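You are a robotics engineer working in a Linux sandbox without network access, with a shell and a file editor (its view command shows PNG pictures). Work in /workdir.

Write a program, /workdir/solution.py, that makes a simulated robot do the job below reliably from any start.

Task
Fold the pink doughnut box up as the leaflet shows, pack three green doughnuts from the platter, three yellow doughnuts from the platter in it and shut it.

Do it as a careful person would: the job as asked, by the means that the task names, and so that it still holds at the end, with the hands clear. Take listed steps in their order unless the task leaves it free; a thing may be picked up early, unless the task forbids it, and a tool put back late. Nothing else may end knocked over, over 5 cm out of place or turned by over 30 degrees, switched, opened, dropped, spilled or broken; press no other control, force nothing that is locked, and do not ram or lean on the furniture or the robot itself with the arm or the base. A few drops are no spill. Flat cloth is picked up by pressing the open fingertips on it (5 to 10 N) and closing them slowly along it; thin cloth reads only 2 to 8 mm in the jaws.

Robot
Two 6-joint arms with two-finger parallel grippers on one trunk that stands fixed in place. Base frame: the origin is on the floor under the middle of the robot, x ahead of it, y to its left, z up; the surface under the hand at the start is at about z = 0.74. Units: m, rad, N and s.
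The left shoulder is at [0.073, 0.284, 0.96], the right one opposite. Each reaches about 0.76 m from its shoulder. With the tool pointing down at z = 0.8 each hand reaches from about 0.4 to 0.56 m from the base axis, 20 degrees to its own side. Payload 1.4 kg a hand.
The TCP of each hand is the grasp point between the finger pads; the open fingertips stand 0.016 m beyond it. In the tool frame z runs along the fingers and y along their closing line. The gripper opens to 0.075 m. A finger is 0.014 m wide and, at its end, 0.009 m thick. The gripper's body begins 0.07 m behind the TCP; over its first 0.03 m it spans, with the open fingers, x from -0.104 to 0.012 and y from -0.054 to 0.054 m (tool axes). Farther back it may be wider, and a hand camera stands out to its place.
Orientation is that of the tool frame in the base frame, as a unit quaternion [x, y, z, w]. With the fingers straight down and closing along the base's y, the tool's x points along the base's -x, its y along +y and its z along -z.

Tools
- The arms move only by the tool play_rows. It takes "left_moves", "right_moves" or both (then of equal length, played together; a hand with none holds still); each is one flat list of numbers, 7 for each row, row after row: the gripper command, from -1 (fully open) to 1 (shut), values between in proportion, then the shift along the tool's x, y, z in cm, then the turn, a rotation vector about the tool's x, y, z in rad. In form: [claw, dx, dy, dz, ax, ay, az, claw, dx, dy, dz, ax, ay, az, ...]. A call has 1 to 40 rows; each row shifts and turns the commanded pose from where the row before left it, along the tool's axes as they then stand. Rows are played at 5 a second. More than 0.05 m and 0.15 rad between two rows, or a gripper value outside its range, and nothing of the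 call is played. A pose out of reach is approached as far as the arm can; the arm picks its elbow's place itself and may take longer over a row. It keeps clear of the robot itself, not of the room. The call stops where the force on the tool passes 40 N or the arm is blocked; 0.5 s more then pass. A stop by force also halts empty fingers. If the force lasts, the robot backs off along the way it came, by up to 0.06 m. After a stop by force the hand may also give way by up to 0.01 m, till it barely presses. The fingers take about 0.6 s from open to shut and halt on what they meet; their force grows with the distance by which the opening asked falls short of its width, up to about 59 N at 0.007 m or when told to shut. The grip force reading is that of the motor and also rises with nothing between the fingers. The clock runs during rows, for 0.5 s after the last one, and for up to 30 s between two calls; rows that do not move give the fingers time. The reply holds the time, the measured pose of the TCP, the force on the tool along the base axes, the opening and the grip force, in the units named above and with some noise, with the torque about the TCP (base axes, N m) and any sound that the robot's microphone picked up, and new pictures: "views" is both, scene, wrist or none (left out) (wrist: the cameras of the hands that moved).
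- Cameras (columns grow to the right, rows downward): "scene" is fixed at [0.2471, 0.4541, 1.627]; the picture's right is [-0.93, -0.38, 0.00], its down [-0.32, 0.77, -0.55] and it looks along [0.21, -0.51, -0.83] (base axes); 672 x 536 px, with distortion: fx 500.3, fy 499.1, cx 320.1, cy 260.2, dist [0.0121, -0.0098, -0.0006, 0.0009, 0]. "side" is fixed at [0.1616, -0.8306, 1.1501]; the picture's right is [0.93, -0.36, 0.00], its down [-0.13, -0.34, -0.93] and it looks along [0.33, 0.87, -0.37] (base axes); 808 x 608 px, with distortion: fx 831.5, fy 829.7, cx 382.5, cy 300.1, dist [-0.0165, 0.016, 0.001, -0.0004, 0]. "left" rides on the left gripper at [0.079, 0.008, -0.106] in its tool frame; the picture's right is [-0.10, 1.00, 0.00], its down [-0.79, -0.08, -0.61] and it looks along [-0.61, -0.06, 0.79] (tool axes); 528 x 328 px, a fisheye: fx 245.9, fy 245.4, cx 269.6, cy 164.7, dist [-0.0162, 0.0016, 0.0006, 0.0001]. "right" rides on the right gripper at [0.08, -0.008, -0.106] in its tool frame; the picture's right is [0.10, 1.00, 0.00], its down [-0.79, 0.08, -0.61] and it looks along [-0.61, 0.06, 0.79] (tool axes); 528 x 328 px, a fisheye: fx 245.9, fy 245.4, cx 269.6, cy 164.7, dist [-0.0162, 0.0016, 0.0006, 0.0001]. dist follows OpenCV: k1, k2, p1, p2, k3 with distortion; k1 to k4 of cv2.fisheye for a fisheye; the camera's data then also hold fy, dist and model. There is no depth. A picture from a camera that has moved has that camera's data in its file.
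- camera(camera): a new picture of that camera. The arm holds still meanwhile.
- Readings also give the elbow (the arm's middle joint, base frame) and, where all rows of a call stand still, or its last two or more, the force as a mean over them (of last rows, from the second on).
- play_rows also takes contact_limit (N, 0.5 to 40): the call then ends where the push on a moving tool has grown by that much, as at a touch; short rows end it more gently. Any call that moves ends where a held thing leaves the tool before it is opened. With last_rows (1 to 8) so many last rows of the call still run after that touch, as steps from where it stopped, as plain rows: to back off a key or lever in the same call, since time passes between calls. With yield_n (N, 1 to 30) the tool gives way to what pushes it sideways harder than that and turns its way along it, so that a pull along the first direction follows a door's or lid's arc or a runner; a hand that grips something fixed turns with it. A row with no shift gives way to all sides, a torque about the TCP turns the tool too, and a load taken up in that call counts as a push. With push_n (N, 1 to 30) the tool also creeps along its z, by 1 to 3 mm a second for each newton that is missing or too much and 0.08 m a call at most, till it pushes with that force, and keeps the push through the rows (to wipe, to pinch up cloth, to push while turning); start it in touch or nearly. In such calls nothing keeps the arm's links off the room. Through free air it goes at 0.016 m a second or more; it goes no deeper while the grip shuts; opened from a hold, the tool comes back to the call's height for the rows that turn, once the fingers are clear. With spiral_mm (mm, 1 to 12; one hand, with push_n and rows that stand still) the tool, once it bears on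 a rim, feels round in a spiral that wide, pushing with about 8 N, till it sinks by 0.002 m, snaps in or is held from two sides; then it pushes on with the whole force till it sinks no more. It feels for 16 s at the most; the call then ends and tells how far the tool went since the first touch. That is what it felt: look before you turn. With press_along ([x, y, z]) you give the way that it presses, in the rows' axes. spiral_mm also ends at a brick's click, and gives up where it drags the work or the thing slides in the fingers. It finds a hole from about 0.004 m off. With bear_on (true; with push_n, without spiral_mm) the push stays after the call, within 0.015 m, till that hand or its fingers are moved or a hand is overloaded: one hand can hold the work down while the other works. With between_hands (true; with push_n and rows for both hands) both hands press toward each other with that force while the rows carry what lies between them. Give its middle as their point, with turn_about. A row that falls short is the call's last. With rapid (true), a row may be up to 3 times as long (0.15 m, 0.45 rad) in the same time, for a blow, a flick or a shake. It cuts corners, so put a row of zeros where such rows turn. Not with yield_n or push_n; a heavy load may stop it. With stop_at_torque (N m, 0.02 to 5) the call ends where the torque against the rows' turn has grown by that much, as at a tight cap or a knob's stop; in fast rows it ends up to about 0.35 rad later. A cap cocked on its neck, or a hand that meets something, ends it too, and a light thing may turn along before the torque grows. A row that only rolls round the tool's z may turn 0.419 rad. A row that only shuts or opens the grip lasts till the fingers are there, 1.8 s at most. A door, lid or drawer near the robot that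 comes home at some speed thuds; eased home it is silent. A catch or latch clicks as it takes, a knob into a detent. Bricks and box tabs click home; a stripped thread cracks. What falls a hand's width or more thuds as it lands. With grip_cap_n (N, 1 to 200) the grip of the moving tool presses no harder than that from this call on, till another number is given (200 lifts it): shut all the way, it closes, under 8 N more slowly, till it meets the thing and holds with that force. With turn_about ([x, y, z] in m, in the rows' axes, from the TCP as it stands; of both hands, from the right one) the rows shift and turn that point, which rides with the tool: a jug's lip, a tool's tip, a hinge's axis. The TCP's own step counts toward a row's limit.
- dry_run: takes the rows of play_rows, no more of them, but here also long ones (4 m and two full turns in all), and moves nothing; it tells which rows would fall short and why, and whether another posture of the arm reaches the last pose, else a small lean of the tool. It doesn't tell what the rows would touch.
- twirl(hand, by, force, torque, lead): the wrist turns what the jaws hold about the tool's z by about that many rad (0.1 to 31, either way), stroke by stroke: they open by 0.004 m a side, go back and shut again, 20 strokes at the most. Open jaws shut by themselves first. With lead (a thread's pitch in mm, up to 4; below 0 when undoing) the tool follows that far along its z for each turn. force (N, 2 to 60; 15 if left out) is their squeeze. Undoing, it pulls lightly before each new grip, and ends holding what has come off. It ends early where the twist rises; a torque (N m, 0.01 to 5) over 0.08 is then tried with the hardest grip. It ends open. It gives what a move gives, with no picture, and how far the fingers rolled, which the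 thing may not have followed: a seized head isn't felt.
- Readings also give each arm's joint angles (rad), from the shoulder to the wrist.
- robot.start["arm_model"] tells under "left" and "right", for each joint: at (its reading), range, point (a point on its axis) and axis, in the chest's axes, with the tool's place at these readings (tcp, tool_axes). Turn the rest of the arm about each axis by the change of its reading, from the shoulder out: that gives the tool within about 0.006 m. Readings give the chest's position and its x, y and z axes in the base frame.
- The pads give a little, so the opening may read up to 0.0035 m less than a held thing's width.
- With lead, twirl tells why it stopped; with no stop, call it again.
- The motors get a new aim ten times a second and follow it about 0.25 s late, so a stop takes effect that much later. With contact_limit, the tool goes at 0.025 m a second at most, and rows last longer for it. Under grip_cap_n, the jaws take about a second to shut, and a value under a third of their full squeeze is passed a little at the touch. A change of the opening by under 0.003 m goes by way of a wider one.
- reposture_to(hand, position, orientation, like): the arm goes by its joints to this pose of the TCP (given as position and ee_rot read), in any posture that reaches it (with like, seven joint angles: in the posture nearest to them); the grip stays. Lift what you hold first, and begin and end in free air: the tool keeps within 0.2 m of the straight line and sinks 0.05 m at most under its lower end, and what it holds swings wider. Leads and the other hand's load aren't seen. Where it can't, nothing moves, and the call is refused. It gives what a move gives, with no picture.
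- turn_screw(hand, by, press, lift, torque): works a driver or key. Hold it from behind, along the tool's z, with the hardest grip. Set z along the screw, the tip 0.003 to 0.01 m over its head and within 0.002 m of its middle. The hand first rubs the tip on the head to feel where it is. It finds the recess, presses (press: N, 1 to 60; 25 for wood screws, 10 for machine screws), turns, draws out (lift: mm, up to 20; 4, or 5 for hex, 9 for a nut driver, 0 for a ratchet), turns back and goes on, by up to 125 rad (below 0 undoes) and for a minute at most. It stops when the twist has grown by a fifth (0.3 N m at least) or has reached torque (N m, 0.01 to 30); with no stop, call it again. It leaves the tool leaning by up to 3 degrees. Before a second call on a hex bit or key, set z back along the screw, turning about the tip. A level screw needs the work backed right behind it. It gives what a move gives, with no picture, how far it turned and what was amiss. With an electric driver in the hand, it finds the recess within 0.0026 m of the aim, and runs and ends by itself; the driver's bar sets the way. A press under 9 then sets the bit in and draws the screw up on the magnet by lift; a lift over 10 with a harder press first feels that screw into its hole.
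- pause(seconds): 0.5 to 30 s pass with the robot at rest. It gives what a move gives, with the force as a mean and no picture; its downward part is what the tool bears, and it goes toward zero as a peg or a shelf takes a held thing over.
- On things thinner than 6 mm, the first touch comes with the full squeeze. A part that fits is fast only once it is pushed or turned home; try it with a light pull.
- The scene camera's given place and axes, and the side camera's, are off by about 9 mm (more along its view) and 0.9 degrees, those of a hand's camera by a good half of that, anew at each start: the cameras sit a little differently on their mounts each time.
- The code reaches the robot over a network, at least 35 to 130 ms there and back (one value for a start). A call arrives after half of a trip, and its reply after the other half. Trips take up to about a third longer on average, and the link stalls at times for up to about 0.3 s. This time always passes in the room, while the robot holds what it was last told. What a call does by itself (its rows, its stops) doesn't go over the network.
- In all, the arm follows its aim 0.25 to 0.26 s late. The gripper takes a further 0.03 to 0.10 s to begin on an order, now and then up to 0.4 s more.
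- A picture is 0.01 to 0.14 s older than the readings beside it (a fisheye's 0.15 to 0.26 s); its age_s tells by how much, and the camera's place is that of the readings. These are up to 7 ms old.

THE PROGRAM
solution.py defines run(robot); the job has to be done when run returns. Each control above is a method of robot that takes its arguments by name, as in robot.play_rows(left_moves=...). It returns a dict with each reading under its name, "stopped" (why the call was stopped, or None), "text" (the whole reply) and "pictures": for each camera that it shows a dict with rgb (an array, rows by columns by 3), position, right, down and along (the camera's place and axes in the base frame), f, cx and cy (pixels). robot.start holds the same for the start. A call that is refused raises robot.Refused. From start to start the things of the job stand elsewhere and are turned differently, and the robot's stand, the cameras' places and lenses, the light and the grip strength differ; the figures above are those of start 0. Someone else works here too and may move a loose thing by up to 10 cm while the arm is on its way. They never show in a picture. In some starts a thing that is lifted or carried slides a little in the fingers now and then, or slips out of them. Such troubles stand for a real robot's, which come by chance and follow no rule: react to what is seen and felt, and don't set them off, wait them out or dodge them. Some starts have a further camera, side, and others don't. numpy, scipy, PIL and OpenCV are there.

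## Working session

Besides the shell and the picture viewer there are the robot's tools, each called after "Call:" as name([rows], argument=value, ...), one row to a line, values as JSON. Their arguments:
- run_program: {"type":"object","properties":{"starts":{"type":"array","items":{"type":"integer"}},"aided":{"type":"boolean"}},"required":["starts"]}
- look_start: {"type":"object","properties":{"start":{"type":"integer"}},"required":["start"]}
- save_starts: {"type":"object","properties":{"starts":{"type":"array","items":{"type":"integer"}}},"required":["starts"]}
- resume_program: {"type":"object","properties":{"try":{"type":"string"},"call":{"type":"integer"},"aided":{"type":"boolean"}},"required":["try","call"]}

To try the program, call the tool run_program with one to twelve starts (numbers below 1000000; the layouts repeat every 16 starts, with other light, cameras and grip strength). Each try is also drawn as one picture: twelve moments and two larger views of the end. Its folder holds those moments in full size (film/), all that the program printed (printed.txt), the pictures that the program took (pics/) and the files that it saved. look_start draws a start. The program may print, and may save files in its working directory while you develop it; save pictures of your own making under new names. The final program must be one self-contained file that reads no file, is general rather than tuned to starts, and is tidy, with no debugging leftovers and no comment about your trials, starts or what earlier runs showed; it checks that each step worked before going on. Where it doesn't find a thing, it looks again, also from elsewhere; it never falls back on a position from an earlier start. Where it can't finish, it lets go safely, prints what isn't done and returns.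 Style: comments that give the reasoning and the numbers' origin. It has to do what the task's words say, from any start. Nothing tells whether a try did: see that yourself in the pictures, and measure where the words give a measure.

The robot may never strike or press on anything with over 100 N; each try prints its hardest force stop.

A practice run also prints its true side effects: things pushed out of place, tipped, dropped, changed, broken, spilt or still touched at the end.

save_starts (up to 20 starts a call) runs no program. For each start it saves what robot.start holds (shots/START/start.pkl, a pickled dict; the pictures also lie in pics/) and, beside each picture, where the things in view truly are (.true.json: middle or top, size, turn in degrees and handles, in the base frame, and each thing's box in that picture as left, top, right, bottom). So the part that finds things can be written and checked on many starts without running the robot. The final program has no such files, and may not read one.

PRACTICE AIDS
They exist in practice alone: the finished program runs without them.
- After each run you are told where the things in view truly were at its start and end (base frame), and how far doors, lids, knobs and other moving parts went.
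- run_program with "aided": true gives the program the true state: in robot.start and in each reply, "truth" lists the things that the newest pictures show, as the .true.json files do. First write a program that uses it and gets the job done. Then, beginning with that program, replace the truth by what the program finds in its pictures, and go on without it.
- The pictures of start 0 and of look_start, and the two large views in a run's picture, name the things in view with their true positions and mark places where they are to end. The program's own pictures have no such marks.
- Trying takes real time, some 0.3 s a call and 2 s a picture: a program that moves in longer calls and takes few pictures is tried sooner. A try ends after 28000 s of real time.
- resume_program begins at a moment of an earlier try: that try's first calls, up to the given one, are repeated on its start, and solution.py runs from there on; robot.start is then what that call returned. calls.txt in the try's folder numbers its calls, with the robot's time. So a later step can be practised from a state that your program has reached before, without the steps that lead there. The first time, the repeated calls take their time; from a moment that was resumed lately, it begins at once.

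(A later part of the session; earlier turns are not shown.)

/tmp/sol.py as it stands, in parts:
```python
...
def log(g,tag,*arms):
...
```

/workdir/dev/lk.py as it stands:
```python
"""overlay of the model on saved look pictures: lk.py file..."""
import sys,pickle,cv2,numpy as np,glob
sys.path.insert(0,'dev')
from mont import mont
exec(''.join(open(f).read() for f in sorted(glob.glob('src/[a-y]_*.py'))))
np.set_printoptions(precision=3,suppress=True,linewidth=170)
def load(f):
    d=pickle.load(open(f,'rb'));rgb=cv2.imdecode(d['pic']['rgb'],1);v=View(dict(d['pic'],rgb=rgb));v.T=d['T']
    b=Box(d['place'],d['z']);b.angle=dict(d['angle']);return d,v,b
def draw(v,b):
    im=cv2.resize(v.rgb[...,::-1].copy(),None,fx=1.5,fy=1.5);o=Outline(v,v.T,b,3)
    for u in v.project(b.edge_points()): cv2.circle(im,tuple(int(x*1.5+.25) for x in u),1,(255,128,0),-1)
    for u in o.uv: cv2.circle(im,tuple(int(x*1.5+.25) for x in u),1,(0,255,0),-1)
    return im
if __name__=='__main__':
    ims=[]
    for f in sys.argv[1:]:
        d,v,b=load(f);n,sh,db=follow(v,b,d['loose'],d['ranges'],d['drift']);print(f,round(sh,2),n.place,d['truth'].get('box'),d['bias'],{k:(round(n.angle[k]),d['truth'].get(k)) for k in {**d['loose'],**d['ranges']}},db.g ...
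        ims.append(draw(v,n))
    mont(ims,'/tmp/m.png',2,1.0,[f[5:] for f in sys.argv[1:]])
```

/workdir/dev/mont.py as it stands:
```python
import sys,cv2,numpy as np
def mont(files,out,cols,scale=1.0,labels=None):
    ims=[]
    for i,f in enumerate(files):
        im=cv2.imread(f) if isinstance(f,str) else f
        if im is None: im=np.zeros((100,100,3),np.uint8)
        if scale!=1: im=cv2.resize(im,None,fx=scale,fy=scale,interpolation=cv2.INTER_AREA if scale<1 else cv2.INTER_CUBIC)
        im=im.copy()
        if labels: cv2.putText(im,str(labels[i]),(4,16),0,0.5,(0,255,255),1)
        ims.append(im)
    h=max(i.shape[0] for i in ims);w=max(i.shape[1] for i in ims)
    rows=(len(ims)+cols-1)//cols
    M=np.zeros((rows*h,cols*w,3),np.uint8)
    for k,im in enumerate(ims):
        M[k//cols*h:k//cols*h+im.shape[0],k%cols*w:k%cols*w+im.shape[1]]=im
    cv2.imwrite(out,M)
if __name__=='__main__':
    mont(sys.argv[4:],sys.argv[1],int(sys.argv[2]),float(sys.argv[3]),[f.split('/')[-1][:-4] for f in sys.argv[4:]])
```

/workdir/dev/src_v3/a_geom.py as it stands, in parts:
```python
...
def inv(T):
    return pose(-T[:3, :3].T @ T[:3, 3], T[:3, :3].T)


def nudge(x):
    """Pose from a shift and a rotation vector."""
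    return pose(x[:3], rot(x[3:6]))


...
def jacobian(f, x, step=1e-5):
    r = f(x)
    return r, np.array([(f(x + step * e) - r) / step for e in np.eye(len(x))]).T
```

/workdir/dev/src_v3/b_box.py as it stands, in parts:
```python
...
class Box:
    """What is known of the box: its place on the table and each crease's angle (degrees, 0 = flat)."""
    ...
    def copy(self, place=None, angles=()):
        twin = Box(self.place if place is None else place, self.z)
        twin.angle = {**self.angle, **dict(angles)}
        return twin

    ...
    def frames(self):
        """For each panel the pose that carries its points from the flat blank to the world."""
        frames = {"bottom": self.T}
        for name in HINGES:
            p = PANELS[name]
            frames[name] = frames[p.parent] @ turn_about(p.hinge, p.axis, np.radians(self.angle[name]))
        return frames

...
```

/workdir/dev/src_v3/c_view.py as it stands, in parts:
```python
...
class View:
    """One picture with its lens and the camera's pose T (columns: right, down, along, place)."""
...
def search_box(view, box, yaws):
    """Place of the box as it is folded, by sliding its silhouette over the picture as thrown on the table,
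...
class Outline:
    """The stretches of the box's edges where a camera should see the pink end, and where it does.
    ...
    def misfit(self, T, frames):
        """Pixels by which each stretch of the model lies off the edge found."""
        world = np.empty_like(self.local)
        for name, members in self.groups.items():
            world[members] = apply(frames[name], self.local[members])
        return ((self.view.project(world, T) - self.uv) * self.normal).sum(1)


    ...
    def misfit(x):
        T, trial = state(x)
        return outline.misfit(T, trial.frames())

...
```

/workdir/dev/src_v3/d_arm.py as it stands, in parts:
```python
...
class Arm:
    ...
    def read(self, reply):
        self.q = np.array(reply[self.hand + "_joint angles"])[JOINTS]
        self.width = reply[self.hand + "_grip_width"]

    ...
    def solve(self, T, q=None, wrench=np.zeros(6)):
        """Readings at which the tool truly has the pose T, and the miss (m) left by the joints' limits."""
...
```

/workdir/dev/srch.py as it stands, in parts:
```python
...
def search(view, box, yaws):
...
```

```bash
cd /workdir; cat > dev/fit1022.py <<'E'
import sys,json
sys.path.insert(0,'dev')
from lk import *
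def loadpic(f):
    d=json.load(open(f[:-4]+'.json'));d['rgb']=cv2.imread(f)[...,::-1].copy();return View(d)
def freefit(v,b,free):
    spread=np.r_[[0.02]*3,[0.1]*3,list(free.values())];x=np.zeros(len(spread))
    def state(x):
        c=x*spread
        return v.T@nudge(c[:6]), b.copy(None,{n:b.angle[n]+d for n,d in zip(free,c[6:])})
    def mis(x):
        T,t=state(x);return o.misfit(T,t.frames())
    for reach in (25,20,15,12,8,6,4,3,3):
        o=Outline(v,*state(x),reach)
        for _ in range(2):
            r,J=jacobian(mis,x,1e-3);w=1/(1+(r/(0.2*reach))**2)/(0.4*reach)**2
            N=J.T@(J*w[:,None])+np.eye(len(x));x=x-np.linalg.solve(N,J.T@(w*r)+x)
    sh=(np.abs(mis(x))<1.2).sum()/max(o.expected,len(o.uv),40)
    return *state(x),sh,(np.sqrt(np.diag(np.linalg.inv(N)))*spread)[6:]
if __name__=='__main__':
    ims=[]
    for n in sys.argv[1:]:
        v=loadpic('runs/102_start1022/pics/'+n+'.png')
        best=None
        for fw in (10,16,22):
            b=Box((0.368,0.194,0));b.angle.update({'near side':86,'far side':86,'near front ear':84,'far front ear':82,'front wall':fw})
            b.place=search_box(v,b,np.radians(np.arange(-16,17,4)))[0]
            free={'front wall':6,'near side':4,'far side':4,'near front ear':6,'far front ear':6,'near back ear':8,'far back ear':8,'wall top':2}
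            r=freefit(v,b,free)
            if best is None or r[2]>best[2]: best=r
        T,b,sh,db=best
        print(n,round(sh,2),{k:round(b.angle[k],1) for k in free},db[0].round(1),'cam in box',(inv(b.T)@T)[:3,3])
        v.T=T;ims.append(draw(v,b))
    mont(ims,'/tmp/m.png',2,0.9,sys.argv[1:])
E
python3 dev/fit1022.py 135_left 139_left 143_right 144_right 170_left 178_left
```

```text
135_left 0.75 {'front wall': np.float64(28.1), 'near side': np.float64(89.6), 'far side': np.float64(85.5), 'near front ear': np.float64(85.0), 'far front ear': np.float64(80.1), 'near back ear': np.float64(-12.7), 'far back ear': np.float64(-4.2), 'wall top': np.float64(0.6)} 1.3 cam in box [-0.177 -0.064  0.204]
139_left 0.86 {'front wall': np.float64(19.8), 'near side': np.float64(86.0), 'far side': np.float64(90.1), 'near front ear': np.float64(82.4), 'far front ear': np.float64(79.8), 'near back ear': np.float64(0.0), 'far back ear': np.float64(0.0), 'wall top': np.float64(-0.1)} 4.1 cam in box [0.129 0.06  0.195]
143_right 0.83 {'front wall': np.float64(21.0), 'near side': np.float64(89.9), 'far side': np.float64(91.8), 'near front ear': np.float64(84.0), 'far front ear': np.float64(82.3), 'near back ear': np.float64(0.0), 'far back ear': np.float64(-1.2), 'wall top': np.float64(-0.7)} 1.2 cam in box [-0.105 -0.246  0.204]
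144_right 0.8 {'front wall': np.float64(19.7), 'near side': np.float64(90.4), 'far side': np.float64(92.5), 'near front ear': np.float64(85.4), 'far front ear': np.float64(81.3), 'near back ear': np.float64(-3.4), 'far back ear': np.float64(1.2), 'wall top': np.float64(-0.4)} 1.2 cam in box [-0.082 -0.144  0.214]
170_left 0.78 {'front wall': np.float64(11.3), 'near side': np.float64(90.7), 'far side': np.float64(90.9), 'near front ear': np.float64(84.7), 'far front ear': np.float64(81.5), 'near back ear': np.float64(0.0), 'far back ear': np.float64(-3.1), 'wall top': np.float64(-0.0)} 2.1 cam in box [-0.069 -0.009  0.256]
178_left 0.66 {'front wall': np.float64(17.5), 'near side': np.float64(92.1), 'far side': np.float64(90.5), 'near front ear': np.float64(84.0), 'far front ear': np.float64(83.1), 'near back ear': np.float64(0.0), 'far back ear': np.float64(-4.4), 'wall top': np.float64(0.1)} 3.5 cam in box [-0.076  0.032  0.325]
```

View /tmp/m.png

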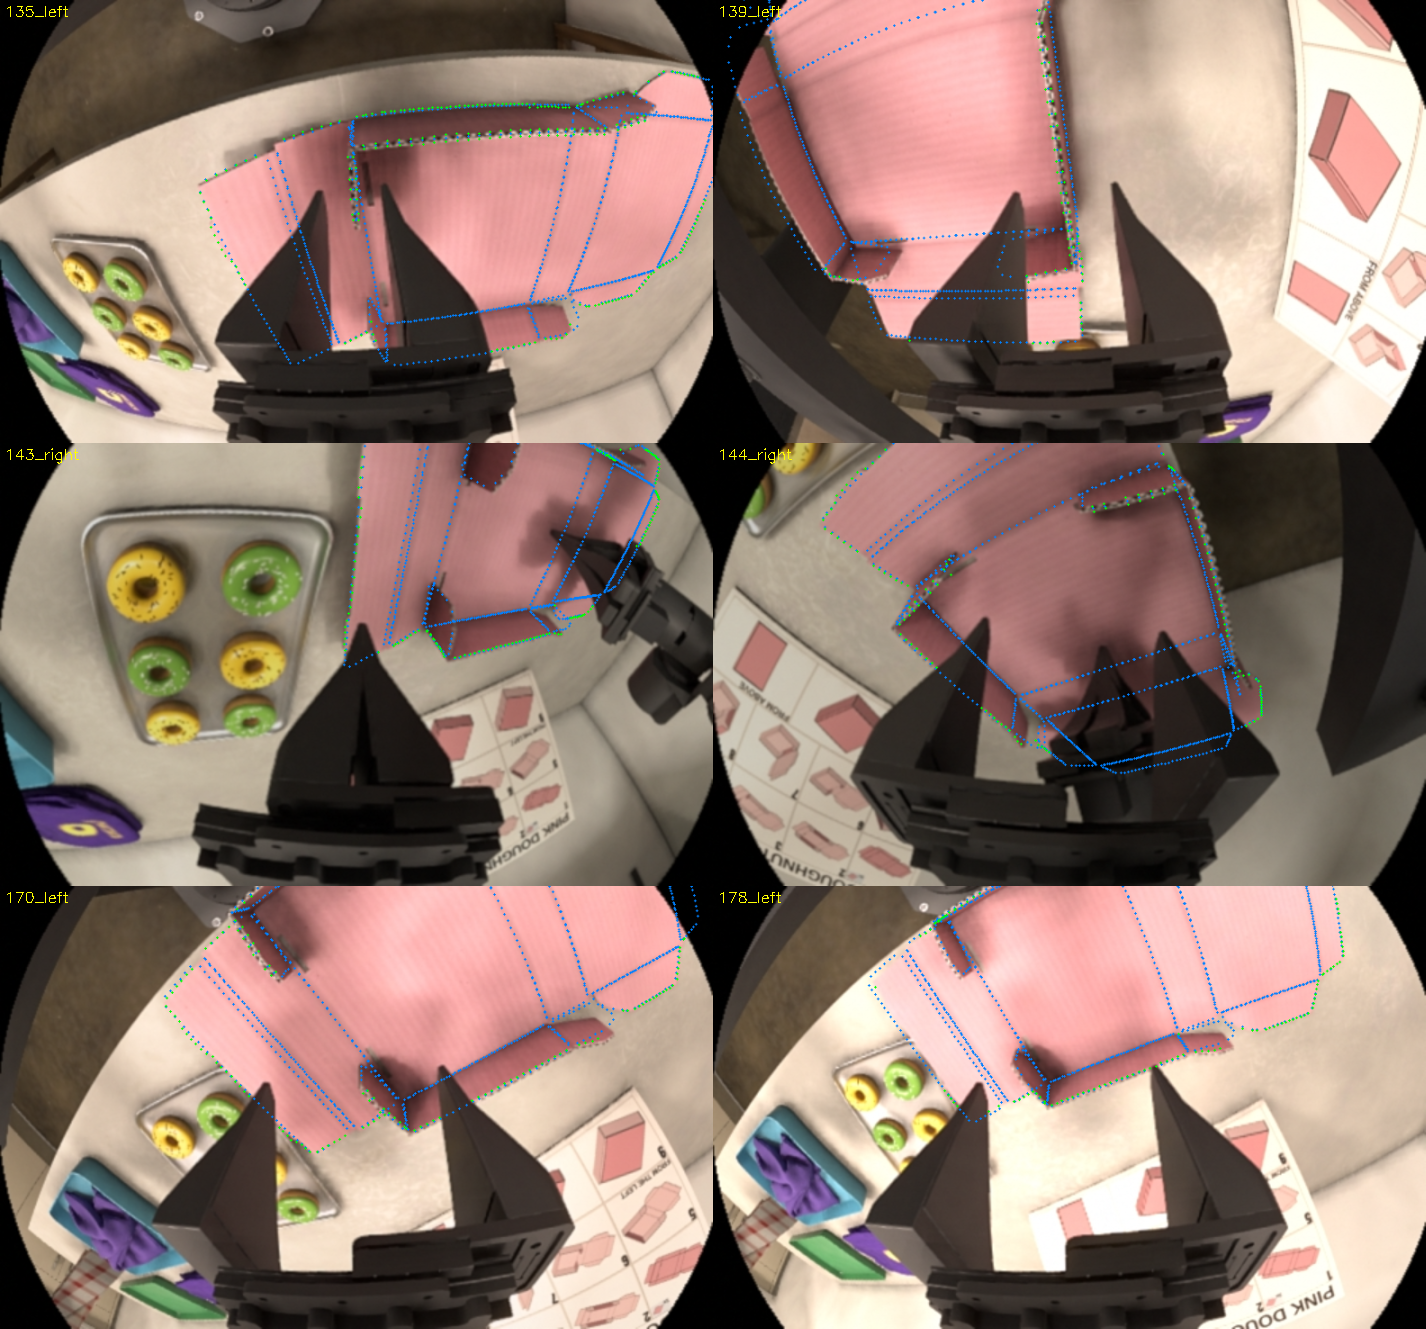

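```bash
cd /workdir; cat dev/dbg.py | head -150; cat exp/x.py; grep -n -i "front wall" runs/101_start350/log.txt | cut -c1-260 | head -20
```

```text
# ===== development layer =====
import pickle,os,time,traceback
np.set_printoptions(precision=3,suppress=True,linewidth=170)
NAMES={'left side':'near side','right side':'far side','left front ear':'near front ear','right front ear':'far front ear','left back ear':'near back ear','right back ear':'far back ear','left lid wing':'near wing','right lid wing':'far wing'}
FRONT=[.312,.192,.2,.16,.244,.19,.18,.2,.244,.192,.244,.148,.2,.194,.256,.3];BACK=[.692,.564,.584,.555,.624,.56,.564,.556,.612,.568,.64,.512,.572,.556,.616,.66]
OVERRIDE=True;DUMP=True;PEEK=set();FORCES=set()
def start_no(): return int(os.getcwd().split('start')[-1])
def ini(n): return ''.join(w[0] for w in n.split()) if n!='lid' else 'lid'
def mm(v): return str((np.array(v)*1e3).round().astype(int).tolist()).replace(' ','')
def say(*a):
    with open('log.txt','a') as f: print(*a,file=f)
def truth(reply):
    out={}
    for t in reply.get('truth',[]):
        n=t['name'].replace('pink doughnut box ','');n=NAMES.get(n,n)
        if 'now' in t: out[n]=t['now']
        if n=='pink doughnut box': out['box']=np.r_[t['centre'][:2],np.radians(t['yaw'])]
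        if n in('green doughnut','yellow doughnut'): out.setdefault('nuts',[]).append((n[0],np.array(t['centre']),t['tilt']))
    return out
def force(a):
    T,points,axes=a.chain(a.q);doubt=np.array([0.5,1.2,1.2,0.08,0.08,0.07]);J=np.cross(axes,apply(T,(0,0,0.015))-points)
    return np.linalg.lstsq(J/doubt[:,None],(a.q-a.command)*STIFFNESS/doubt,rcond=None)[0]
def news(g,t):
    o=''
    for k,v in t.items():
        if k not in('box','nuts') and abs(v-g.last.get(k,0))>1.5: o+=f' {ini(k)}={v:.0f}';g.last[k]=v
    return o
def log(g,tag,a):
    B=inv(g.box.T);T=B@a.pose();D=B@a.pose(a.aim);tip=apply(T,(0,0,0.015));t=truth(g.reply)
    o=f"    {g.robot.n} {tag} {a.hand[0]}{mm(tip)} e{mm(tip-apply(D,(0,0,0.015)))} F{mm(B[:3,:3]@force(a)/1e3)} w{a.width*1e3:.1f}"
    if 'box' in t and hasattr(g,'bias'): o+=f" box{mm(t['box']+g.bias-g.box.place)}"
    if tag=='latch' and 'wall top' in t: o+=f" ask{a.asked*1e3:.1f} sq{g.reply[a.hand+'_grasp_force']:.0f} {t.get('front wall',0):.1f}/{t['wall top']:.1f}/{t.get('inner wall',0):.1f}";news(g,t)
    say(o+news(g,t))
class Spy:
    def __init__(s,robot,n=0): s.r=robot;s.n=n;s.start=robot.start;s.Refused=robot.Refused;s.clock=0
    def __getattr__(s,k):
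        f=getattr(s.r,k)
        def call(**kw):
            try: r=f(**kw)
            except s.Refused as e: say('  REFUSED',s.n,k,str(e)[:150]);raise
            s.n+=1;s.clock=r.get('clock',s.clock)
            if (STACK and STACK[-1] in FORCES or 'roll' in STACK and 'left hand): the force' in r['text']) and 'left_contact_force' in r: say('      f',s.n,k[:4],len(kw.get('left_moves',[]))//7,len(kw.get('right_moves',[]))//7,'L',np.round(r['left_contact_force']).astype(int),'R',np.round(r['right_contact_force']).astype(int),mm(r['left_position']))
            for l in r['text'].split('\n'):
                if l and not l.startswith(('stops so','clock','left_','right_','chest','head','left joints allow','right joints allow','camera','picture','taken')): say('  TXT',s.n,l[:170 if 'reach' in l else 65].replace('the force on the tool passed its limit at','').replace('(the readings are from after','').replace('the commanded pose is now',''))
            return r
        return call
G=globals();STACK=[]
_follow=follow
def follow(view,box,loose,ranges,drift):
    g=G['RIG'];b,sh,d=_follow(view,box,loose,ranges,drift);t=truth(g.reply);o='';bad=False
    if DUMP: pickle.dump(dict(pic=dict(g.reply['pictures'][view.arm.hand],rgb=cv2.imencode('.png',view.rgb)[1]),T=view.T,place=box.place,z=box.z,angle=box.angle,loose=loose,ranges=ranges,drift=drift,truth=t,bias=getattr(g,'bias',0),hand=view.arm.hand,width=view.width,mount=view.arm.mount),open(f'look{g.robot.n:03d}.pkl','wb'))
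    if 'box' in t and hasattr(g,'bias'):
        e=b.place-t['box']-g.bias
        if np.linalg.norm(e[:2])>0.006 or abs(e[2])>0.025: o+=' off'+mm(e)
        if OVERRIDE and (np.linalg.norm(e[:2])>0.013 or abs(e[2])>0.06): b.place=t['box']+g.bias;bad=True
    for n in b.angle:
        if n in t and n not in g.locked and (abs(b.angle[n]-t[n])>(2.5 if n in ranges else 6)):
            o+=f' {ini(n)}{b.angle[n]:.0f}/{t[n]:.0f}'
            if OVERRIDE and abs(b.angle[n]-t[n])>(6 if n in ranges else 25) and not (STACK[-1:]==['roll'] and ranges): b.angle[n]=t[n];bad=True
    if o or sh<0.6 or any(d[n]>3 for n in ranges): say(f'    look {g.robot.n} {sh:.2f}'+o+''.join(f' d{ini(n)}={d[n]:.0f}' for n in ranges if d[n]>2)+(' OVERRIDE' if bad else ''))
    g.seen=getattr(g,'seen','')+news(g,t)
    return b,sh,d
def traced(name):
    f=G[name]
    def call(g,*a,**k):
        STACK.append(name);n=g.robot.n;g.seen='';o=''
        try: return f(g,*a,**k)
        except Exception as e: o=' '+type(e).__name__;raise
        finally:
            STACK.pop();who=[x for x in a if isinstance(x,str)];seen=g.seen;g.seen=''
            if g.robot.n>n: say(f"  {n} {name} {' '.join(f'{ini(x)}>{g.box.angle[x]:.0f}' for x in who)}{o} at{mm(g.box.place)}{seen}")
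    G[name]=call
for _n in('pinch','fold','slide','carry','twist','tilt','roll','seat','latch','lift_back','raise_back','shut','pack_one'): traced(_n)
_move=Rig.move
def move(g,arm,steps,pace=0.012,**k):
    peek=bool(STACK) and STACK[-1] in PEEK and 'truth' in g.robot.start
    ok=_move(g,arm,steps,pace,**k)
    if peek and k.get('rest',0)>0: g.reply=dict(g.reply,**g.robot.camera(camera=arm.hand))
    if peek and k.get('rest',0)>0 or not ok: log(g,STACK[-1] if STACK else '',arm)
    return ok
Rig.move=move
_squeeze=Rig.squeeze
def squeeze(g,arm,steps,pace=0.012,**k):
    peek=bool(STACK) and STACK[-1] in PEEK and 'truth' in g.robot.start
    ok=_squeeze(g,arm,steps,pace,**k)
    if peek and k.get('rest',0)>0: g.reply=dict(g.reply,**g.robot.camera(camera=arm.hand))
    if peek and k.get('rest',0)>0 or not ok: log(g,STACK[-1] if STACK else '',arm)
    return ok
Rig.squeeze=squeeze
_holds=Arm.holds_card
def holds_card(a):
    if not _holds(a):
        g=G['RIG'];sq=g.reply[a.hand+'_grasp_force']
        if 'truth' in g.robot.start: g.reply=dict(g.reply,**g.robot.camera(camera=a.hand))
        log(g,f'no card sq{sq:.0f}',a)
    return _holds(a)
Arm.holds_card=holds_card
_see=Rig.see_doughnuts
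def see(g,view,*a):
    _see(g,view,*a);t=truth(g.reply).get('nuts',[]);B=inv(g.box.T)
    if DUMP: pickle.dump(dict(pic=dict(g.reply['pictures'][view.arm.hand],rgb=cv2.imencode('.png',view.rgb)[1]),T=view.T,z=g.box.z,truth=t),open(f'nuts{g.robot.n:03d}.pkl','wb'))
    tb=truth(g.reply).get('box')
    say(f'    nuts {g.robot.n} {len(g.doughnuts)} in',*[d.colour[0]+mm(apply(B,d.place)[:2]) for d in packed(g)],'true',*[] if tb is None else [c+mm(p)+(f't{k}' if k>3 else '') for c,p,k in[(c,apply(inv(on_table(*tb,0.74)),p),k) for c,p,k in t] if abs(p[1])<0.08])
Rig.see_doughnuts=see
_room=Room.__init__
def room(s,views,box):
    g=G['RIG'];t=truth(g.robot.start);n=start_no()%16
    if DUMP: pickle.dump(dict(views=[dict(rgb=cv2.imencode('.png',v.rgb)[1],T=v.T,focal=v.focal,centre=v.centre,dist=v.dist,width=v.width,mount=v.arm.mount) for v in views],place=box.place,z=box.z),open('room.pkl','wb'))
    t=truth(g.reply) or t
    _room(s,views,box)
    say(f'  room {s.front:.3f}/{FRONT[n]} {s.back:.3f}/{BACK[n]} misfits',g.misfits.round(1),f'z{box.z:.4f}')
Room.__init__=room
_sight=Rig.sight
def sight(g,view):
    ok=_sight(g,view);t=truth(g.reply)
    if 'box' in t: g.bias=g.box.place-t['box']
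    return ok
Rig.sight=sight
def save(g,k):
    plain=lambda o:dict(o.__dict__)
    pickle.dump(dict(n=g.robot.n,left=plain(g.left),right=plain(g.right),box=plain(g.box),room=plain(g.room),nuts=[plain(d) for d in g.doughnuts],rest={k:v for k,v in g.__dict__.items() if k not in('left','right','box','room','doughnuts','robot','reply','sightings','all')}),open(f'state{k}.pkl','wb'))
def make(cls,d): o=cls.__new__(cls);o.__dict__.update(d);return o
def restore(robot,run,k):
    d=pickle.load(open(f'/workdir/runs/{run}/state{k}.pkl','rb'));g=make(Rig,d['rest']);g.robot=Spy(robot,d['n']);g.reply=dict(robot.start,pictures={})
    g.left,g.right,g.box,g.room,g.doughnuts=make(Arm,d['left']),make(Arm,d['right']),make(Box,d['box']),make(Room,d['room']),[make(Doughnut,x) for x in d['nuts']]
    if robot.start.get('left_joint angles'): g.left.read(robot.start);g.right.read(robot.start)
    return g
def drive(robot,first=0,last=99,run=None):
    if run is None: g=Rig(Spy(robot));g.last={}
    else:
        g=restore(robot,run,first-1);t={}
        for a in(g.left,g.right): a.adrift=True;g.resync(a)
        for cam in('scene','right','left'): t.update(truth(g.robot.camera(camera=cam)))
        if 'box' in t: g.box.place=t['box']+g.bias
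        g.box.angle.update({n:t[n] for n in g.box.angle if n in t and n not in g.locked});say('state',mm(g.box.place),{ini(n):round(t[n]) for n in g.box.angle if abs(t.get(n,0))>2})
    G['RIG']=g
    for k,(name,step) in list(enumerate(STEPS))[first:last+1]:
        try: carry_out(g,step)
        except Exception as e:
            say('FAILED',k,name,repr(e),'' if isinstance(e,Failed) else traceback.format_exc()[-600:]);print('FAILED',k,repr(e));return g
        save(g,k);say(f'DONE {k} {step.__name__} call {g.robot.n} t{g.robot.clock:.0f} cpu{time.process_time():.0f}')
    g.park(g.right);g.park(g.left);print('ALL DONE');return g
_off=hands_off
def hands_off(g): say('  SECOND GO',traceback.format_exc().strip().split('\n')[-1]);_off(g)
_resync=Rig.resync
def resync(g,arm):
    e=gap(arm.pose(),arm.pose(arm.aim));G.setdefault('GAPS',[]).append(e)
    if e>0.012 and not arm.adrift: say(f'    gap {g.robot.n} {arm.hand} {e*1e3:.0f}',STACK)
OVERRIDE=False;PEEK=set();FORCES=set()
def run(robot):
    g=drive(robot)
```

```bash
cd /workdir; cat src/g_flap.py src/d_arm.py; grep -n "def kept" -B6 -A8 src/*.py
```

```text
# ----------------------------------------------------------------------------- folding a flap that lies on the table
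# A crease springs back fully from up to 14.5 degrees. Bent farther and held for some seconds, it keeps 0.645 of the
# rest, so a panel that is to stand by itself must be bent to about 150 degrees. Bending takes 0.28 N m on the short
# creases and 0.42 N m on the long ones, far more than the blank's weight holds down: each stroke presses on the table too.

YIELD = 14.5


def kept(top):
    return 0.645 * (top - YIELD)


class Crease:
    """A hinge as seen along its axis, at one spot: `out` points along the unfolded panel, `up` to where it folds."""

    def __init__(self, box, name, along=0.0, side=1):
        panel = PANELS[name]
        frame = box.frames()[panel.parent]
        self.angle, self.length, self.side = box.angle[name], panel.length, side
        self.origin = apply(frame, panel.hinge + along * panel.axis)
        self.out, self.up, self.axis = (frame[:3, :3] @ v for v in (panel.out, UP, panel.axis))

    def point(self, out, up):
        return self.origin + out * self.out + up * self.up

    def turned(self, angle, along, off=0.0):
        """The point of the panel, folded by `angle`, that lies `along` from the hinge and `off` over its middle."""
        return self.point(along * cos(angle) - off * sin(angle), along * sin(angle) + off * cos(angle))

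    def hand(self, roll):
        """Jaws across the hinge; a positive roll raises the outer finger. `side` tells which finger that is."""
        y = self.side * self.out
        return rot(np.radians(roll) * self.axis) @ np.array([np.cross(y, -self.up), y, -self.up]).T

    def by_inner(self, p, roll, width):
        return placed(p, self.hand(roll), (0, -self.side * width / 2, 0.015))

    def by_outer(self, p, roll, width, depth=0.0):
        return placed(p, self.hand(roll), (0, self.side * width / 2, 0.015 - depth))


def pitched(T, point, degrees):
    """The pose leaned about the jaws' closing line."""
    return turn_about(point, T[:3, 1], np.radians(degrees)) @ T


def pick(arm, options, plan):
    option, margin = arm.choose(options, plan)
    if margin < -0.005:
        raise Failed("a stroke is out of reach")
    return option


def pinch_steps(c, pitch, press, error=np.zeros(3)):
    """The inner finger presses the card down behind the hinge, the outer one squeezes the cut edge,
    and the hand rolls about the inner tip, so that friction lifts the edge to 44 degrees."""
    start = max(0, c.angle)
    rise, run = c.length * sin(start), c.length * cos(start)
    inset = min(0.021, 0.069 - run) - error @ c.out

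    def step(inset, roll, width, force, ask, at, push=0.0, lift=0.0):
        p = c.point(-inset, CARD / 2 + lift + max(0, 0.007 * sin(roll))) + error - (error @ c.out) * c.out
        # Leaning a little puts the pads' corners on the card, which hold best.
        T = pose(0.007 * sin(pitch) * UP) @ pitched(c.by_inner(p, roll, width), p, pitch)
        return Step(T, ask, -force * c.up - push * c.out, p + at * c.out)

    wide, width = min(OPEN, inset + run + 0.008), inset + run - 0.002
    down = [step(inset, -2.5, wide, force, wide, wide / 2, lift=lift) for force, lift in ((0, 0.06), (0, 0.008), (3, 0), (8, 0))]
    grab = [step(inset, -2.5, wide, force, wide, wide / 2) for force in (press / 2 + 4, press - 2, press)]
    grab.append(step(width - run, -2.5, width, press, 0, 0.4 * width))
    lift = []
    for angle in np.arange(start + 4, 45, 4):
        width -= 0.0005
        height, span = c.length * sin(angle) - CARD, np.hypot(width, rise)
        inset = np.sqrt(span ** 2 - height ** 2) - c.length * cos(angle)
        roll = np.degrees(np.arcsin(height / span) - np.arctan2(rise, width))
        late = np.interp(angle, (24, 44), (0, 1))
        force, moment = press * (1 - 0.15 * late), 0.4 * min(1, (angle - start) / 15) * (1 - 0.4 * late)
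        lift.append(step(inset, roll, width, force, 0, -0.004 - moment / force, 3 * cos(roll) ** 4 * (1 - late)))
    wide = min(OPEN, width + 0.02)
    away = [step(inset, roll, wide, 4, wide, 0), step(inset, 0.7 * roll, wide, 0, wide, 0, lift=0.02),
            step(inset + 0.02, 0, wide, 0, wide, 0, lift=0.075),
            step(0.14, 0, wide, 0, wide, 0, lift=0.075)]  # only a slanting view shows how high the edge stays
    return down, grab, lift, away


def shortfall(rig, name):
    """How far the flat blank has to be slid before that flap can be got at."""
    c = Crease(rig.box, name)
    # The outer finger needs the table under it, and the hand must keep clear of the robot's body.
    outwards = max(rig.room.front + 0.005 - c.point(0.069, 0)[0], 0.265 - c.point(0.026, 0)[0])

    def plan(side):
        down, _, lift, _ = pinch_steps(Crease(Box(rig.box.place + shift, rig.box.z), name, 0, side), 9, 18)
        return [down[-1], lift[-1]]

    # Where the left arm is at full stretch, the blank comes to the left, and nearer if it may.
    for left in np.arange(0, 0.25, 0.02):
        shift = np.array([max(outwards, -left), left, 0])
        if rig.left.choose((1, -1), plan)[1] > 0.12:
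            break
    return shift


def pinch(rig, name, k, along=0.0):
    """Lift a flat flap's edge enough to get a finger under it. Friction barely does it, so each try differs a little."""
    arm = rig.left
    shift, pitch, press = ((0, 9, 18), (0, 12, 18), (0.015, 9, 19), (-0.015, 12, 17), (0, 6, 19))[k % 5]

    def plan(side, **more):
        return pinch_steps(Crease(rig.box, name, along + shift, side), pitch, press, **more)

    side = pick(arm, (1, -1) if k % 4 < 2 else (-1, 1), lambda side: [plan(side)[0][-1], plan(side)[2][-1]])
    rig.approach(arm, plan(side)[0][0])
    down = plan(side)[0]
    done = rig.move(arm, down[:2], pace=0.02) and rig.move(arm, down[2:], pace=0.005)
    # Friction holds the tips where they landed, so go on from there.
    _, grab, lift, away = plan(side, error=(arm.tips() - apply(down[-1].T, (0, 0, 0.015))) * done)
    done = done and rig.move(arm, grab, pace=0.02, rest=2, grip_cap_n=11) and rig.move(arm, lift[:1], pace=0.02)
    done = done and rig.move(arm, lift[1:], pace=0.02, rest=8, grip_cap_n=18)
    if done:
        rig.withdraw(arm, away, grip_cap_n=200)
    else:
        rig.let_go(arm)
    rig.look(arm, {name: (0, 30)})


def fold_steps(c, top, via, drag, to, inside):
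    """The jaws close on a flap whose edge is up, which raises it to 90 degrees, and the hand rolls on with it to `top`.
    The box rides along: by the motion `via` first, then by `drag` towards the robot, and in the end it is left at `to`.
    The table bears the hand's push `inside` the hinge."""
    roll = -3 if c.angle < 30 else 0
    depth = min(0.018, c.length * sin(c.angle) - (0 if c.angle < 22 else 0.004))  # of the edge up the outer finger
    force = 0.28 / inside

    def step(angle, roll, width, ask, force=0.0, moment=0.28, off=(0, 0)):
        p = c.turned(angle, c.length, -CARD / 2) + off[0] * c.out + off[1] * c.up
        return Step(c.by_outer(p, roll, width, depth), ask, -force * c.up, c.point(-moment / max(force, 1), 0))

    def clamped(angle, force, moment):
        shift = pose((-drag * np.interp(angle, (96, top - 8), (0, 1)), 0, 0))
        return step(angle, angle - 90, CARD, 0, force, moment).moved(shift @ via)

    width = min(0.062, (CARD + depth * cos(c.angle - roll)) / sin(c.angle - roll))
    wide = min(OPEN, width + 0.016)
    close = [step(c.angle, roll, wide, wide, off=(0.008, 0.06)), step(c.angle, roll, wide, wide, off=(0.008, 0.004)),
             step(c.angle, roll, wide, wide, force * (c.angle < 22), 0, (0.008, 0))]
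    for w in np.linspace(width, CARD, max(1, int((width - CARD) / 0.0033)) + 1):
        angle = roll + np.degrees(np.arctan2(depth, w) + np.arcsin(min(1, CARD / np.hypot(w, depth))))
        # Ask for just so much less as gives the squeeze that bends the crease (8400 N a metre).
        close.append(step(angle, roll, w, max(0, w - min(0.007, 0.55 / np.hypot(w, depth) / 8400)), force))
    close[-1].width = 0
    # Past 138 degrees a side's ears meet the blank, which takes more.
    bend = [clamped(a, force, 0.28 + 0.005 * max(0, a - 138)) for a in np.linspace(90, top, 2 + int((top - 90) / 5))]
    rest = kept(top) + 2
    away = [clamped(a, force / 2, 0.1) for a in np.linspace(top, max(rest, 88), 2 + int((top - 88) / 6))[1:]]
    away += [s.moved(to) for s in (step(max(rest, 88), max(rest, 88) - 90, CARD, 0), step(rest, 0, 0.03, 0.03, off=(0.013, 0.002)),
                                   step(rest, 0, 0.03, 0.03, off=(0.013, 0.07)))]
    return close, bend, away


def fold(rig, name, top, via=None, to=None, along=0.0):
    arm = rig.left
    # An edge that is barely up gives the jaws too little to hold while they bend: the first stroke only raises it.
    if rig.box.angle[name] < 27:
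        top, via, to = 90, None, None

    def plan(side, drag):
        box = rig.box
        c, there = Crease(box, name, along, side), box.motion(box.place if via is None else via)
        overhang = rig.room.front + 0.02 - (apply(there, c.origin)[0] - drag)
        return fold_steps(c, top, there, drag, box.motion(box.place if to is None else to), max(0.08, overhang))

    # Rolled towards the robot, the wrist only reaches close to it: there the box has to come along.
    for drag in np.arange(0, 0.2, 0.01):
        side, margin = arm.choose((1, -1), lambda side: plan(side, drag)[0][2:3] + plan(side, drag)[1][::-3][::-1])
        if margin > 0.05:
            break
    else:
        raise Failed(f"the {name} is out of reach")
    rig.approach(arm, plan(side, drag)[0][0])
    close, bend, away = plan(side, drag)
    if rig.move(arm, close[1:3]) and rig.squeeze(arm, close[3:], pace=0.02, rest=1) and arm.holds_card():
        rig.withdraw(arm, away, rig.move(arm, bend, pace=0.02, rest=40))
        # Pressed on the blank, a side's ears are bent back a little.
        ears = {ear: -15 for ear in HINGES if PANELS[ear].parent == name and top > 138}
        rig.box = rig.box.copy(to, {name: kept(top), **ears})
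    else:
        rig.let_go(arm)
    rig.look(arm, {name: (0, 100)})


def slide(rig, shift):
    """Drag the flat blank under the open fingertips, which grip it better (0.6) than the table does (0.35)."""
    def plan(option):
        R, p = hand_down(rig.box.yaw + option[0]), apply(rig.box.T, (0, option[1], CARD))
        press, pull = -6 * UP, 2.3 * unit(shift)
        end = 1.3 * shift + 0.008 * unit(shift)  # the tips creep over the card as well
        way = ((0.07 * UP, 0 * UP), (0.008 * UP, 0 * UP), (0, press), (0, press + pull), (end, press + pull), (end, press),
               (end + 0.004 * UP, 0 * UP), (end + 0.07 * UP, 0 * UP))
        return [Step(placed(p + d, R), 0.06, force, p + d) for d, force in way]

    # At the blank's centre of weight, or else on the lid, which is nearer to the arm.
    option = pick(rig.left, [(yaw, y) for y in (0.05, 0.17) for yaw in (0, 90, -90)], plan)
    rig.approach(rig.left, plan(option)[0])
    steps = plan(option)
    rig.withdraw(rig.left, steps[-2:], rig.move(rig.left, steps[1:-2]))
    rig.box.place[:2] += shift[:2]
    rig.look(rig.left)


def carry(rig, place, tolerance=0.015, by=None):
    """Pull the box to that place by a side that stands; this also sets that side upright."""
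    arm, goal = rig.left, on_table(*place, rig.box.z)

    def plan(option):
        name, side = option
        c, there = Crease(rig.box, name, 0, side), rig.box.motion(place)
        leans = 0.04 * cos(c.angle)

        def step(ask, out=0.0, up=0.0):
            return Step(placed(c.point(out, c.length - 0.022 + up), c.hand(0)), ask)

        return ([step(0.04, leans, 0.06), step(0.04, leans), step(0, leans), step(0, leans / 2), step(0)],
                [step(0, up=0.002), step(0, up=0.002).moved(there), step(0).moved(there)],
                [s.moved(there) for s in (step(0.04, leans / 2), step(0.04, leans), step(0.04, leans, 0.06))])

    def attempt(_):
        # Upright and nearer than 0.27 m, the hand would come too close to the robot's body.
        options = [(name, side) for name in ([by] if by else ["far side", "near side"]) for side in (1, -1)
                   if rig.box.angle[name] > 60 and min(part[0].T[0, 3] for part in plan((name, side))) > 0.27]
        if not options:
            return slide(rig, goal[:3, 3] - rig.box.T[:3, 3])
        option = pick(arm, options, lambda option: [part[-1] for part in plan(option)])
        rig.approach(arm, plan(option)[0][0])
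        take, pull, away = plan(option)
        if rig.move(arm, take[1:], rest=1) and arm.holds_card() and rig.move(arm, pull):
            rig.withdraw(arm, away)
            rig.shift_box(rig.box.copy(place))
            righted.append(option[0])
        else:
            rig.let_go(arm)
        rig.look(arm)

    righted = [None]
    until(lambda: gap(rig.box.T, goal) < tolerance * (1 + 0.5 * (len(righted) - 1)) and by in righted, attempt, 5,
          "the box could not be moved to where it is worked on")
# ----------------------------------------------------------------------------- the arms

JOINTS = [0, 1, 3, 4, 5, 6]  # the third reading is a dummy
# N m per rad of lag, and the lag (rad) that dry friction leaves, both measured by pressing on the table.
STIFFNESS = np.array([80.0, 80, 80, 10, 10, 10])
FRICTION = np.array([0.004, 0.013, 0.011, 0.008, 0.007, 0.006])
OPEN = 0.075
BODY = np.array([(x, y, -0.07) for x in (-0.104, 0.012) for y in (-0.054, 0.054)])  # the gripper body's corners, as given
# What calibration may find, as typical value and spread: 6 zero offsets of the joints (rad),
# their give under load (rad per N m), and shift and turn of the camera on its mount.
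TYPICAL = np.r_[np.zeros(6), 0, 0.0015, 0.0005, 0.005, 0.005, 0, np.zeros(6)]
SPREAD = np.r_[[0.04] * 6, 1e-5, 0.0006, 0.0006, 0.003, 0.003, 1e-5, [0.004] * 3, [0.006] * 3]


def hand_points(width):
    """Points of the fingers and the camera in the tool's frame, as measured on pictures of the other hand.
    A finger's outer flank flares by 22 degrees; its edge on the camera's side is straight, the other runs out in a fin."""
    points = [(x, y, -0.09) for x in (0.06, 0.1) for y in (-0.025, 0.025)]
    for s in np.arange(0, 0.072, 0.004):
        thick, fin = np.clip(0.002 + 0.4 * s, 0.009, 0.026), -np.interp(s, (0, 0.046, 0.071), (0.007, 0.04, 0.1))
        section = ((0.007, 0), (0.007, thick), (-0.007, thick), (fin, 0.009), (fin, 0), (fin / 2, 0))
        points += [(x, side * (width / 2 + y), 0.016 - s) for x, y in section for side in (-1, 1)]
    return np.array(points)


class Step:
    """A pose for the tool, with the opening to ask for and a force (N) to exert at a point, in the world's axes."""

    def __init__(self, T, width=None, force=(0, 0, 0), point=None):
        self.T, self.width = T, width
        force = np.asarray(force, float)
        lever = np.zeros(3) if point is None else point - T[:3, 3]
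        self.wrench = np.r_[force, np.cross(lever, force)]

    def moved(self, M):
        step = Step(M @ self.T, self.width)
        step.wrench = (self.wrench.reshape(2, 3) @ M[:3, :3].T).ravel()
        return step


class Arm:
    def __init__(self, hand, start):
        self.hand = hand
        model, chest = start["arm_model"][hand], np.array(start["chest position"])
        self.zero, self.range = np.array(model["at"])[JOINTS], np.array(model["range"])[JOINTS]
        self.points, self.axes = np.array(model["point"])[JOINTS] + chest, unit(np.array(model["axis"])[JOINTS])
        U, _, V = np.linalg.svd(np.array(model["tool_axes"]).T)
        self.home = pose(np.array(model["tcp"]) + chest, U @ V)
        self.mount = inv(self.home) @ View(start["pictures"][hand]).T
        self.fitted = TYPICAL.copy()
        self.asked, self.adrift = OPEN, False
        self.read(start)
        self.restart()

    def read(self, reply):
        self.q = np.array(reply[self.hand + "_joint angles"])[JOINTS]
        self.width = reply[self.hand + "_grip_width"]

    def restart(self):
        """After a stop the robot commands the pose that the arm has."""
        self.aim, self.command = self.q.copy(), self.q.copy()
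        self.lead, self.wrench = np.zeros(6), np.zeros(6)

    def chain(self, q):
        """Tool pose, and a point and the axis of each joint, as the motors reckon them."""
        T, points, axes = np.eye(4), np.empty((6, 3)), np.empty((6, 3))
        for i in range(6):
            points[i], axes[i] = T[:3, :3] @ self.points[i] + T[:3, 3], T[:3, :3] @ self.axes[i]
            T = T @ turn_about(self.points[i], self.axes[i], q[i] - self.zero[i])
        return T @ self.home, points, axes

    def torques(self, q, wrench):
        T, points, axes = self.chain(q)
        return np.cross(axes, T[:3, 3] - points) @ wrench[:3] + axes @ wrench[3:]

    def weight(self, q):
        """Gravity's torque on the joints, from rough masses of the links (kg)."""
        T, P, A = self.chain(q)
        centres = np.array([(P[1] + P[2]) / 2, (P[2] + P[3]) / 2, (P[3] + P[4]) / 2, P[5], P[5] + 0.05 * T[:3, 2]])
        masses = np.triu(np.ones((6, 5)), -1) * [1.2, 1.0, 0.45, 0.4, 0.7]
        moments = masses @ centres - masses.sum(1)[:, None] * P
        return -9.81 * (moments[:, 1] * A[:, 0] - moments[:, 0] * A[:, 1])

    def error(self, q, wrench=np.zeros(6), fitted=None):
        """What the joints' true angles differ by from their readings."""
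        fitted = self.fitted if fitted is None else fitted
        return fitted[:6] + fitted[6:12] * (self.weight(q) - self.torques(q, wrench))

    def pose(self, q=None):
        """Where the tool truly is now, or would be at the readings q."""
        q = self.q if q is None else q
        return self.chain(q + self.error(q, self.wrench))[0]

    def camera(self, q):
        return self.pose(q) @ self.mount @ nudge(self.fitted[12:])

    def solve(self, T, q=None, wrench=np.zeros(6)):
        """Readings at which the tool truly has the pose T, and the miss (m) left by the joints' limits."""
        q = self.guess(T) if q is None else q
        low, high = self.range[:, 0] + 0.02, self.range[:, 1] - 0.02
        for i in range(25):
            if i < 3 or i % 4 == 0:
                error = self.error(q, wrench)
            now, points, axes = self.chain(q + error)
            miss = np.r_[T[:3, 3] - now[:3, 3], 0.2 * rotvec(T[:3, :3] @ now[:3, :3].T)]
            if np.linalg.norm(miss) < 5e-5:
                break
            J = np.r_[np.cross(axes, now[:3, 3] - points).T, 0.2 * axes.T]
            change = np.linalg.solve(J.T @ J + 1e-4 * np.eye(6), J.T @ miss)
            J[:, ((q <= low) & (change < 0)) | ((q >= high) & (change > 0))] = 0
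            change = np.linalg.solve(J.T @ J + 1e-4 * np.eye(6), J.T @ miss)
            q = np.clip(q + change * min(1, 0.4 / (np.abs(change).max() + 1e-9)), low, high)
        return q, np.linalg.norm(miss)

    def margin(self, steps):
        """The least room (rad) that the joints have left along the steps; below -0.005 if a pose is out of reach.
        The robot keeps the gripper's body out of x < 0.172, so coming near that counts as little room too."""
        q, least = None, 0.25
        for step in steps:
            q, miss = self.solve(step.T, q, step.wrench)
            command = q + self.torques(q, step.wrench) / STIFFNESS
            room = min((command - self.range[:, 0]).min(), (self.range[:, 1] - command).min())
            clear = apply(self.chain(command)[0], BODY)[:, 0].min() - 0.172
            least = min(least, room if miss < 0.0005 else -miss, max(20 * clear, 0.1 * clear))
        return least

    def choose(self, options, plan):
        """The option whose steps, plan(option), suit the arm best (the first of equals), and its margin."""
        margins = [self.margin(plan(option)) for option in options]
        return options[int(np.argmax(margins))], max(margins)

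    def guess(self, T):
        """An elbow-up posture that faces the pose, to start the solver from."""
        heading = np.arctan2(*(T[:3, 3] - 0.15 * T[:3, 2] - self.points[0])[1::-1])
        q = np.array([-heading, 0.7, 1.2, 1.1, np.pi / 2, 0.0])
        level = self.chain(q)[0]
        q[5] = np.clip(np.arctan2(level[:3, 1] @ T[:3, 0], level[:3, 0] @ T[:3, 0]) * (self.axes[5] @ self.home[:3, 2]),
                       *self.range[5])
        return q

    def row(self, q, wrench):
        """The row that leads the joints to q. They are springs with friction, so the command runs ahead."""
        self.lead = np.clip(self.lead + 3 * (q - self.aim), -FRICTION, FRICTION)
        command = q + self.lead + self.torques(q, wrench) / STIFFNESS
        command = np.clip(command, self.range[:, 0] + 0.004, self.range[:, 1] - 0.004)
        rows, before = [], self.chain(self.command)[0]
        after = self.chain(command)[0]
        change = inv(before) @ after
        count = int(max(np.linalg.norm(change[:3, 3]) / 0.049, np.linalg.norm(rotvec(change[:3, :3])) / 0.148)) + 1
        for k in range(count):
            change = inv(blend(before, after, k / count)) @ blend(before, after, (k + 1) / count)
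            rows.append([1 - 2 * self.asked / OPEN, *(100 * change[:3, 3]), *rotvec(change[:3, :3])])
        self.aim, self.command, self.wrench = q, command, wrench
        return rows

    def rows_to(self, q):
        """Rows for a move through free air, straight in the joints, so that none meets its limit."""
        begin, A, B = self.aim, self.chain(self.aim)[0], self.chain(q)[0]
        count = int(max(np.linalg.norm(A[:3, 3] - B[:3, 3]) / 0.035, np.linalg.norm(rotvec(A[:3, :3].T @ B[:3, :3])) / 0.12,
                        np.abs(q - begin).max() / 0.14)) + 1
        return [r for k in range(count) for r in self.row(begin + (q - begin) * (k + 1) / count, np.zeros(6))]

    def rows_along(self, steps, pace):
        """Rows through the steps in straight lines, `pace` metres a row."""
        rows, A = [], self.pose(self.aim)
        for step in steps:
            before = self.wrench
            count = int(max(np.linalg.norm(step.T[:3, 3] - A[:3, 3]) / pace, np.linalg.norm(step.wrench - before) / 5,
                            np.linalg.norm(rotvec(A[:3, :3].T @ step.T[:3, :3])) / 0.12)) + 1
            # The opening changes in one go, since a change under 3 mm would loosen the jaws on the way.
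            if step.width is not None:
                self.asked = float(np.clip(step.width, 0, OPEN))
            for k in range(1, count + 1):
                wrench = before + (step.wrench - before) * k / count
                rows += self.row(self.solve(blend(A, step.T, k / count), self.aim, wrench)[0], wrench)
            A = step.T
        return rows

    def holds_card(self):
        """Shut on the card, the jaws read 2 to 3 mm; shut on nothing, 0.1."""
        return 0.0008 < self.width < 0.007

    def holds_doughnut(self):
        return self.asked == 0 and self.width > 0.04

    def tips(self):
        return apply(self.pose(), (0, 0, 0.015))
src/g_flap.py-5-# rest, so a panel that is to stand by itself must be bent to about 150 degrees. Bending takes 0.28 N m on the short
src/g_flap.py-6-# creases and 0.42 N m on the long ones, far more than the blank's weight holds down: each stroke presses on the table too.
src/g_flap.py-7-
src/g_flap.py-8-YIELD = 14.5
src/g_flap.py-9-
src/g_flap.py-10-
src/g_flap.py:11:def kept(top):
src/g_flap.py-12-    return 0.645 * (top - YIELD)
src/g_flap.py-13-
src/g_flap.py-14-
src/g_flap.py-15-class Crease:
src/g_flap.py-16-    """A hinge as seen along its axis, at one spot: `out` points along the unfolded panel, `up` to where it folds."""
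src/g_flap.py-17-
src/g_flap.py-18-    def __init__(self, box, name, along=0.0, side=1):
src/g_flap.py-19-        panel = PANELS[name]
```

```bash
cd /workdir; cat > dev/fwstat.py <<'E'
import sys,glob,re,pickle,os
import numpy as np
for d in sorted(glob.glob('runs/09[89]_*')+glob.glob('runs/10[01]_*')):
    if not os.path.exists(d+'/log.txt'): continue
    L=open(d+'/log.txt').read()
    m=re.search(r'(\d+) tilt',L); r=re.search(r'(\d+) roll',L)
    if not m or not r: continue
    a,b=int(m.group(1)),int(r.group(1))
    out=[]
    for f in sorted(glob.glob(d+'/look*.pkl')):
        n=int(f[-7:-4])
        if a<n<b+12:
            p=pickle.load(open(f,'rb'))
            if p['angle']['wall top']>30: break
            out.append(f"{p['hand'][0]}{p['angle']['front wall']:.0f}/{p['truth'].get('front wall',-1):.0f}")
    print(d[5:],int(d.split('start')[1])%16,' '.join(out))
E
python3 dev/fwstat.py
```

```text
099_start310 6 l0/0 l26/22 l28/22 l23/21 l23/-1 r22/-1
099_start313 9 l0/0 l26/28 l31/28 l29/24 l25/-1 r25/24
099_start319 15 l0/1 l26/27 l30/27 l31/23 l29/-1 r25/23
099_start320 0 l0/0 l26/27 l33/27 l31/24 l27/-1 r25/24
099_start321 1 l0/0 l26/28 l29/28 l30/24 l27/-1 r24/-1
099_start322 2 l0/0 l26/27 l31/27 l28/23 l25/-1 r23/-1
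099_start323 3 l0/0 l26/28 l30/28 l29/23 l25/-1 r23/23
099_start325 5 l0/0 l26/28 l34/28 l30/22 l23/-1 r22/-1
099_start328 8 l0/1 l26/27 l33/27 l33/22 l32/-1 r25/-1
099_start331 11 l0/1 l26/28 l28/28 l28/24 l25/-1 r24/-1
100_start324 4 l0/0 l26/27 l32/27 l31/22 l27/-1 r22/-1
100_start327 7 l26/16 l19/16 l18/16 l18/-1 r17/-1
100_start329 9 l0/1 l26/28 l29/28 l28/24 l25/-1 r24/24
100_start330 10 l0/0 l26/28 l34/28 l32/24 l28/-1 r25/24
100_start332 12 l0/1 l26/24 l28/24 l25/21 l23/-1 r21/21
100_start333 13 l0/0 l26/28 l32/28 l29/21 l24/-1 r22/-1
100_start334 14 l0/0 l26/23 l28/23 l27/21 l26/-1 r23/-1
100_start335 15 l0/1 l26/21 l26/21 l24/21 l25/-1 r23/21
100_start336 0 l0/0 l26/28 l30/28 l31/23 l27/-1 r24/23
100_start337 1 l0/0 l26/28 l33/28 l30/23 l26/-1 r23/-1
100_start341 5 l0/0 l26/28 l32/28 l29/23 l24/-1 r23/-1
100_start344 8 l0/0 l26/28 l33/28 l33/24 l31/-1 r26/-1
101_start345 9 l0/0 l26/26 l30/26 l26/22 l23/-1 r22/22
101_start346 10 l0/1 l26/28 l33/28 l31/21 l26/-1 r22/21
101_start347 11 l0/0 l26/25 l31/25 l27/21 l22/-1 r22/-1
101_start348 12 l0/0 l26/28 l32/28 l29/21 l23/-1 r21/-1
101_start349 13 l0/0 l26/28 l32/28 l28/21 l23/-1 r22/-1
101_start350 14 l0/1 l26/28 l32/28 l33/23 l31/-1 r25/-1
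101_start351 15 l0/0 l26/28 l31/28 l31/23 l28/-1 r25/23
101_start352 0 l0/0 l26/25 l29/25 l29/21 l24/-1 r21/21
101_start353 1 l0/0 l26/26 l32/26 l29/22 l25/-1 r22/-1
101_start354 2 l0/0 l26/28 l32/28 l30/21 l23/-1 r22/21
101_start355 3 l0/0 l26/28 l34/28 l30/25 l26/-1 r24/25
101_start360 8 l0/0 l26/28 l33/28 l31/23 l27/-1 r26/-1
```

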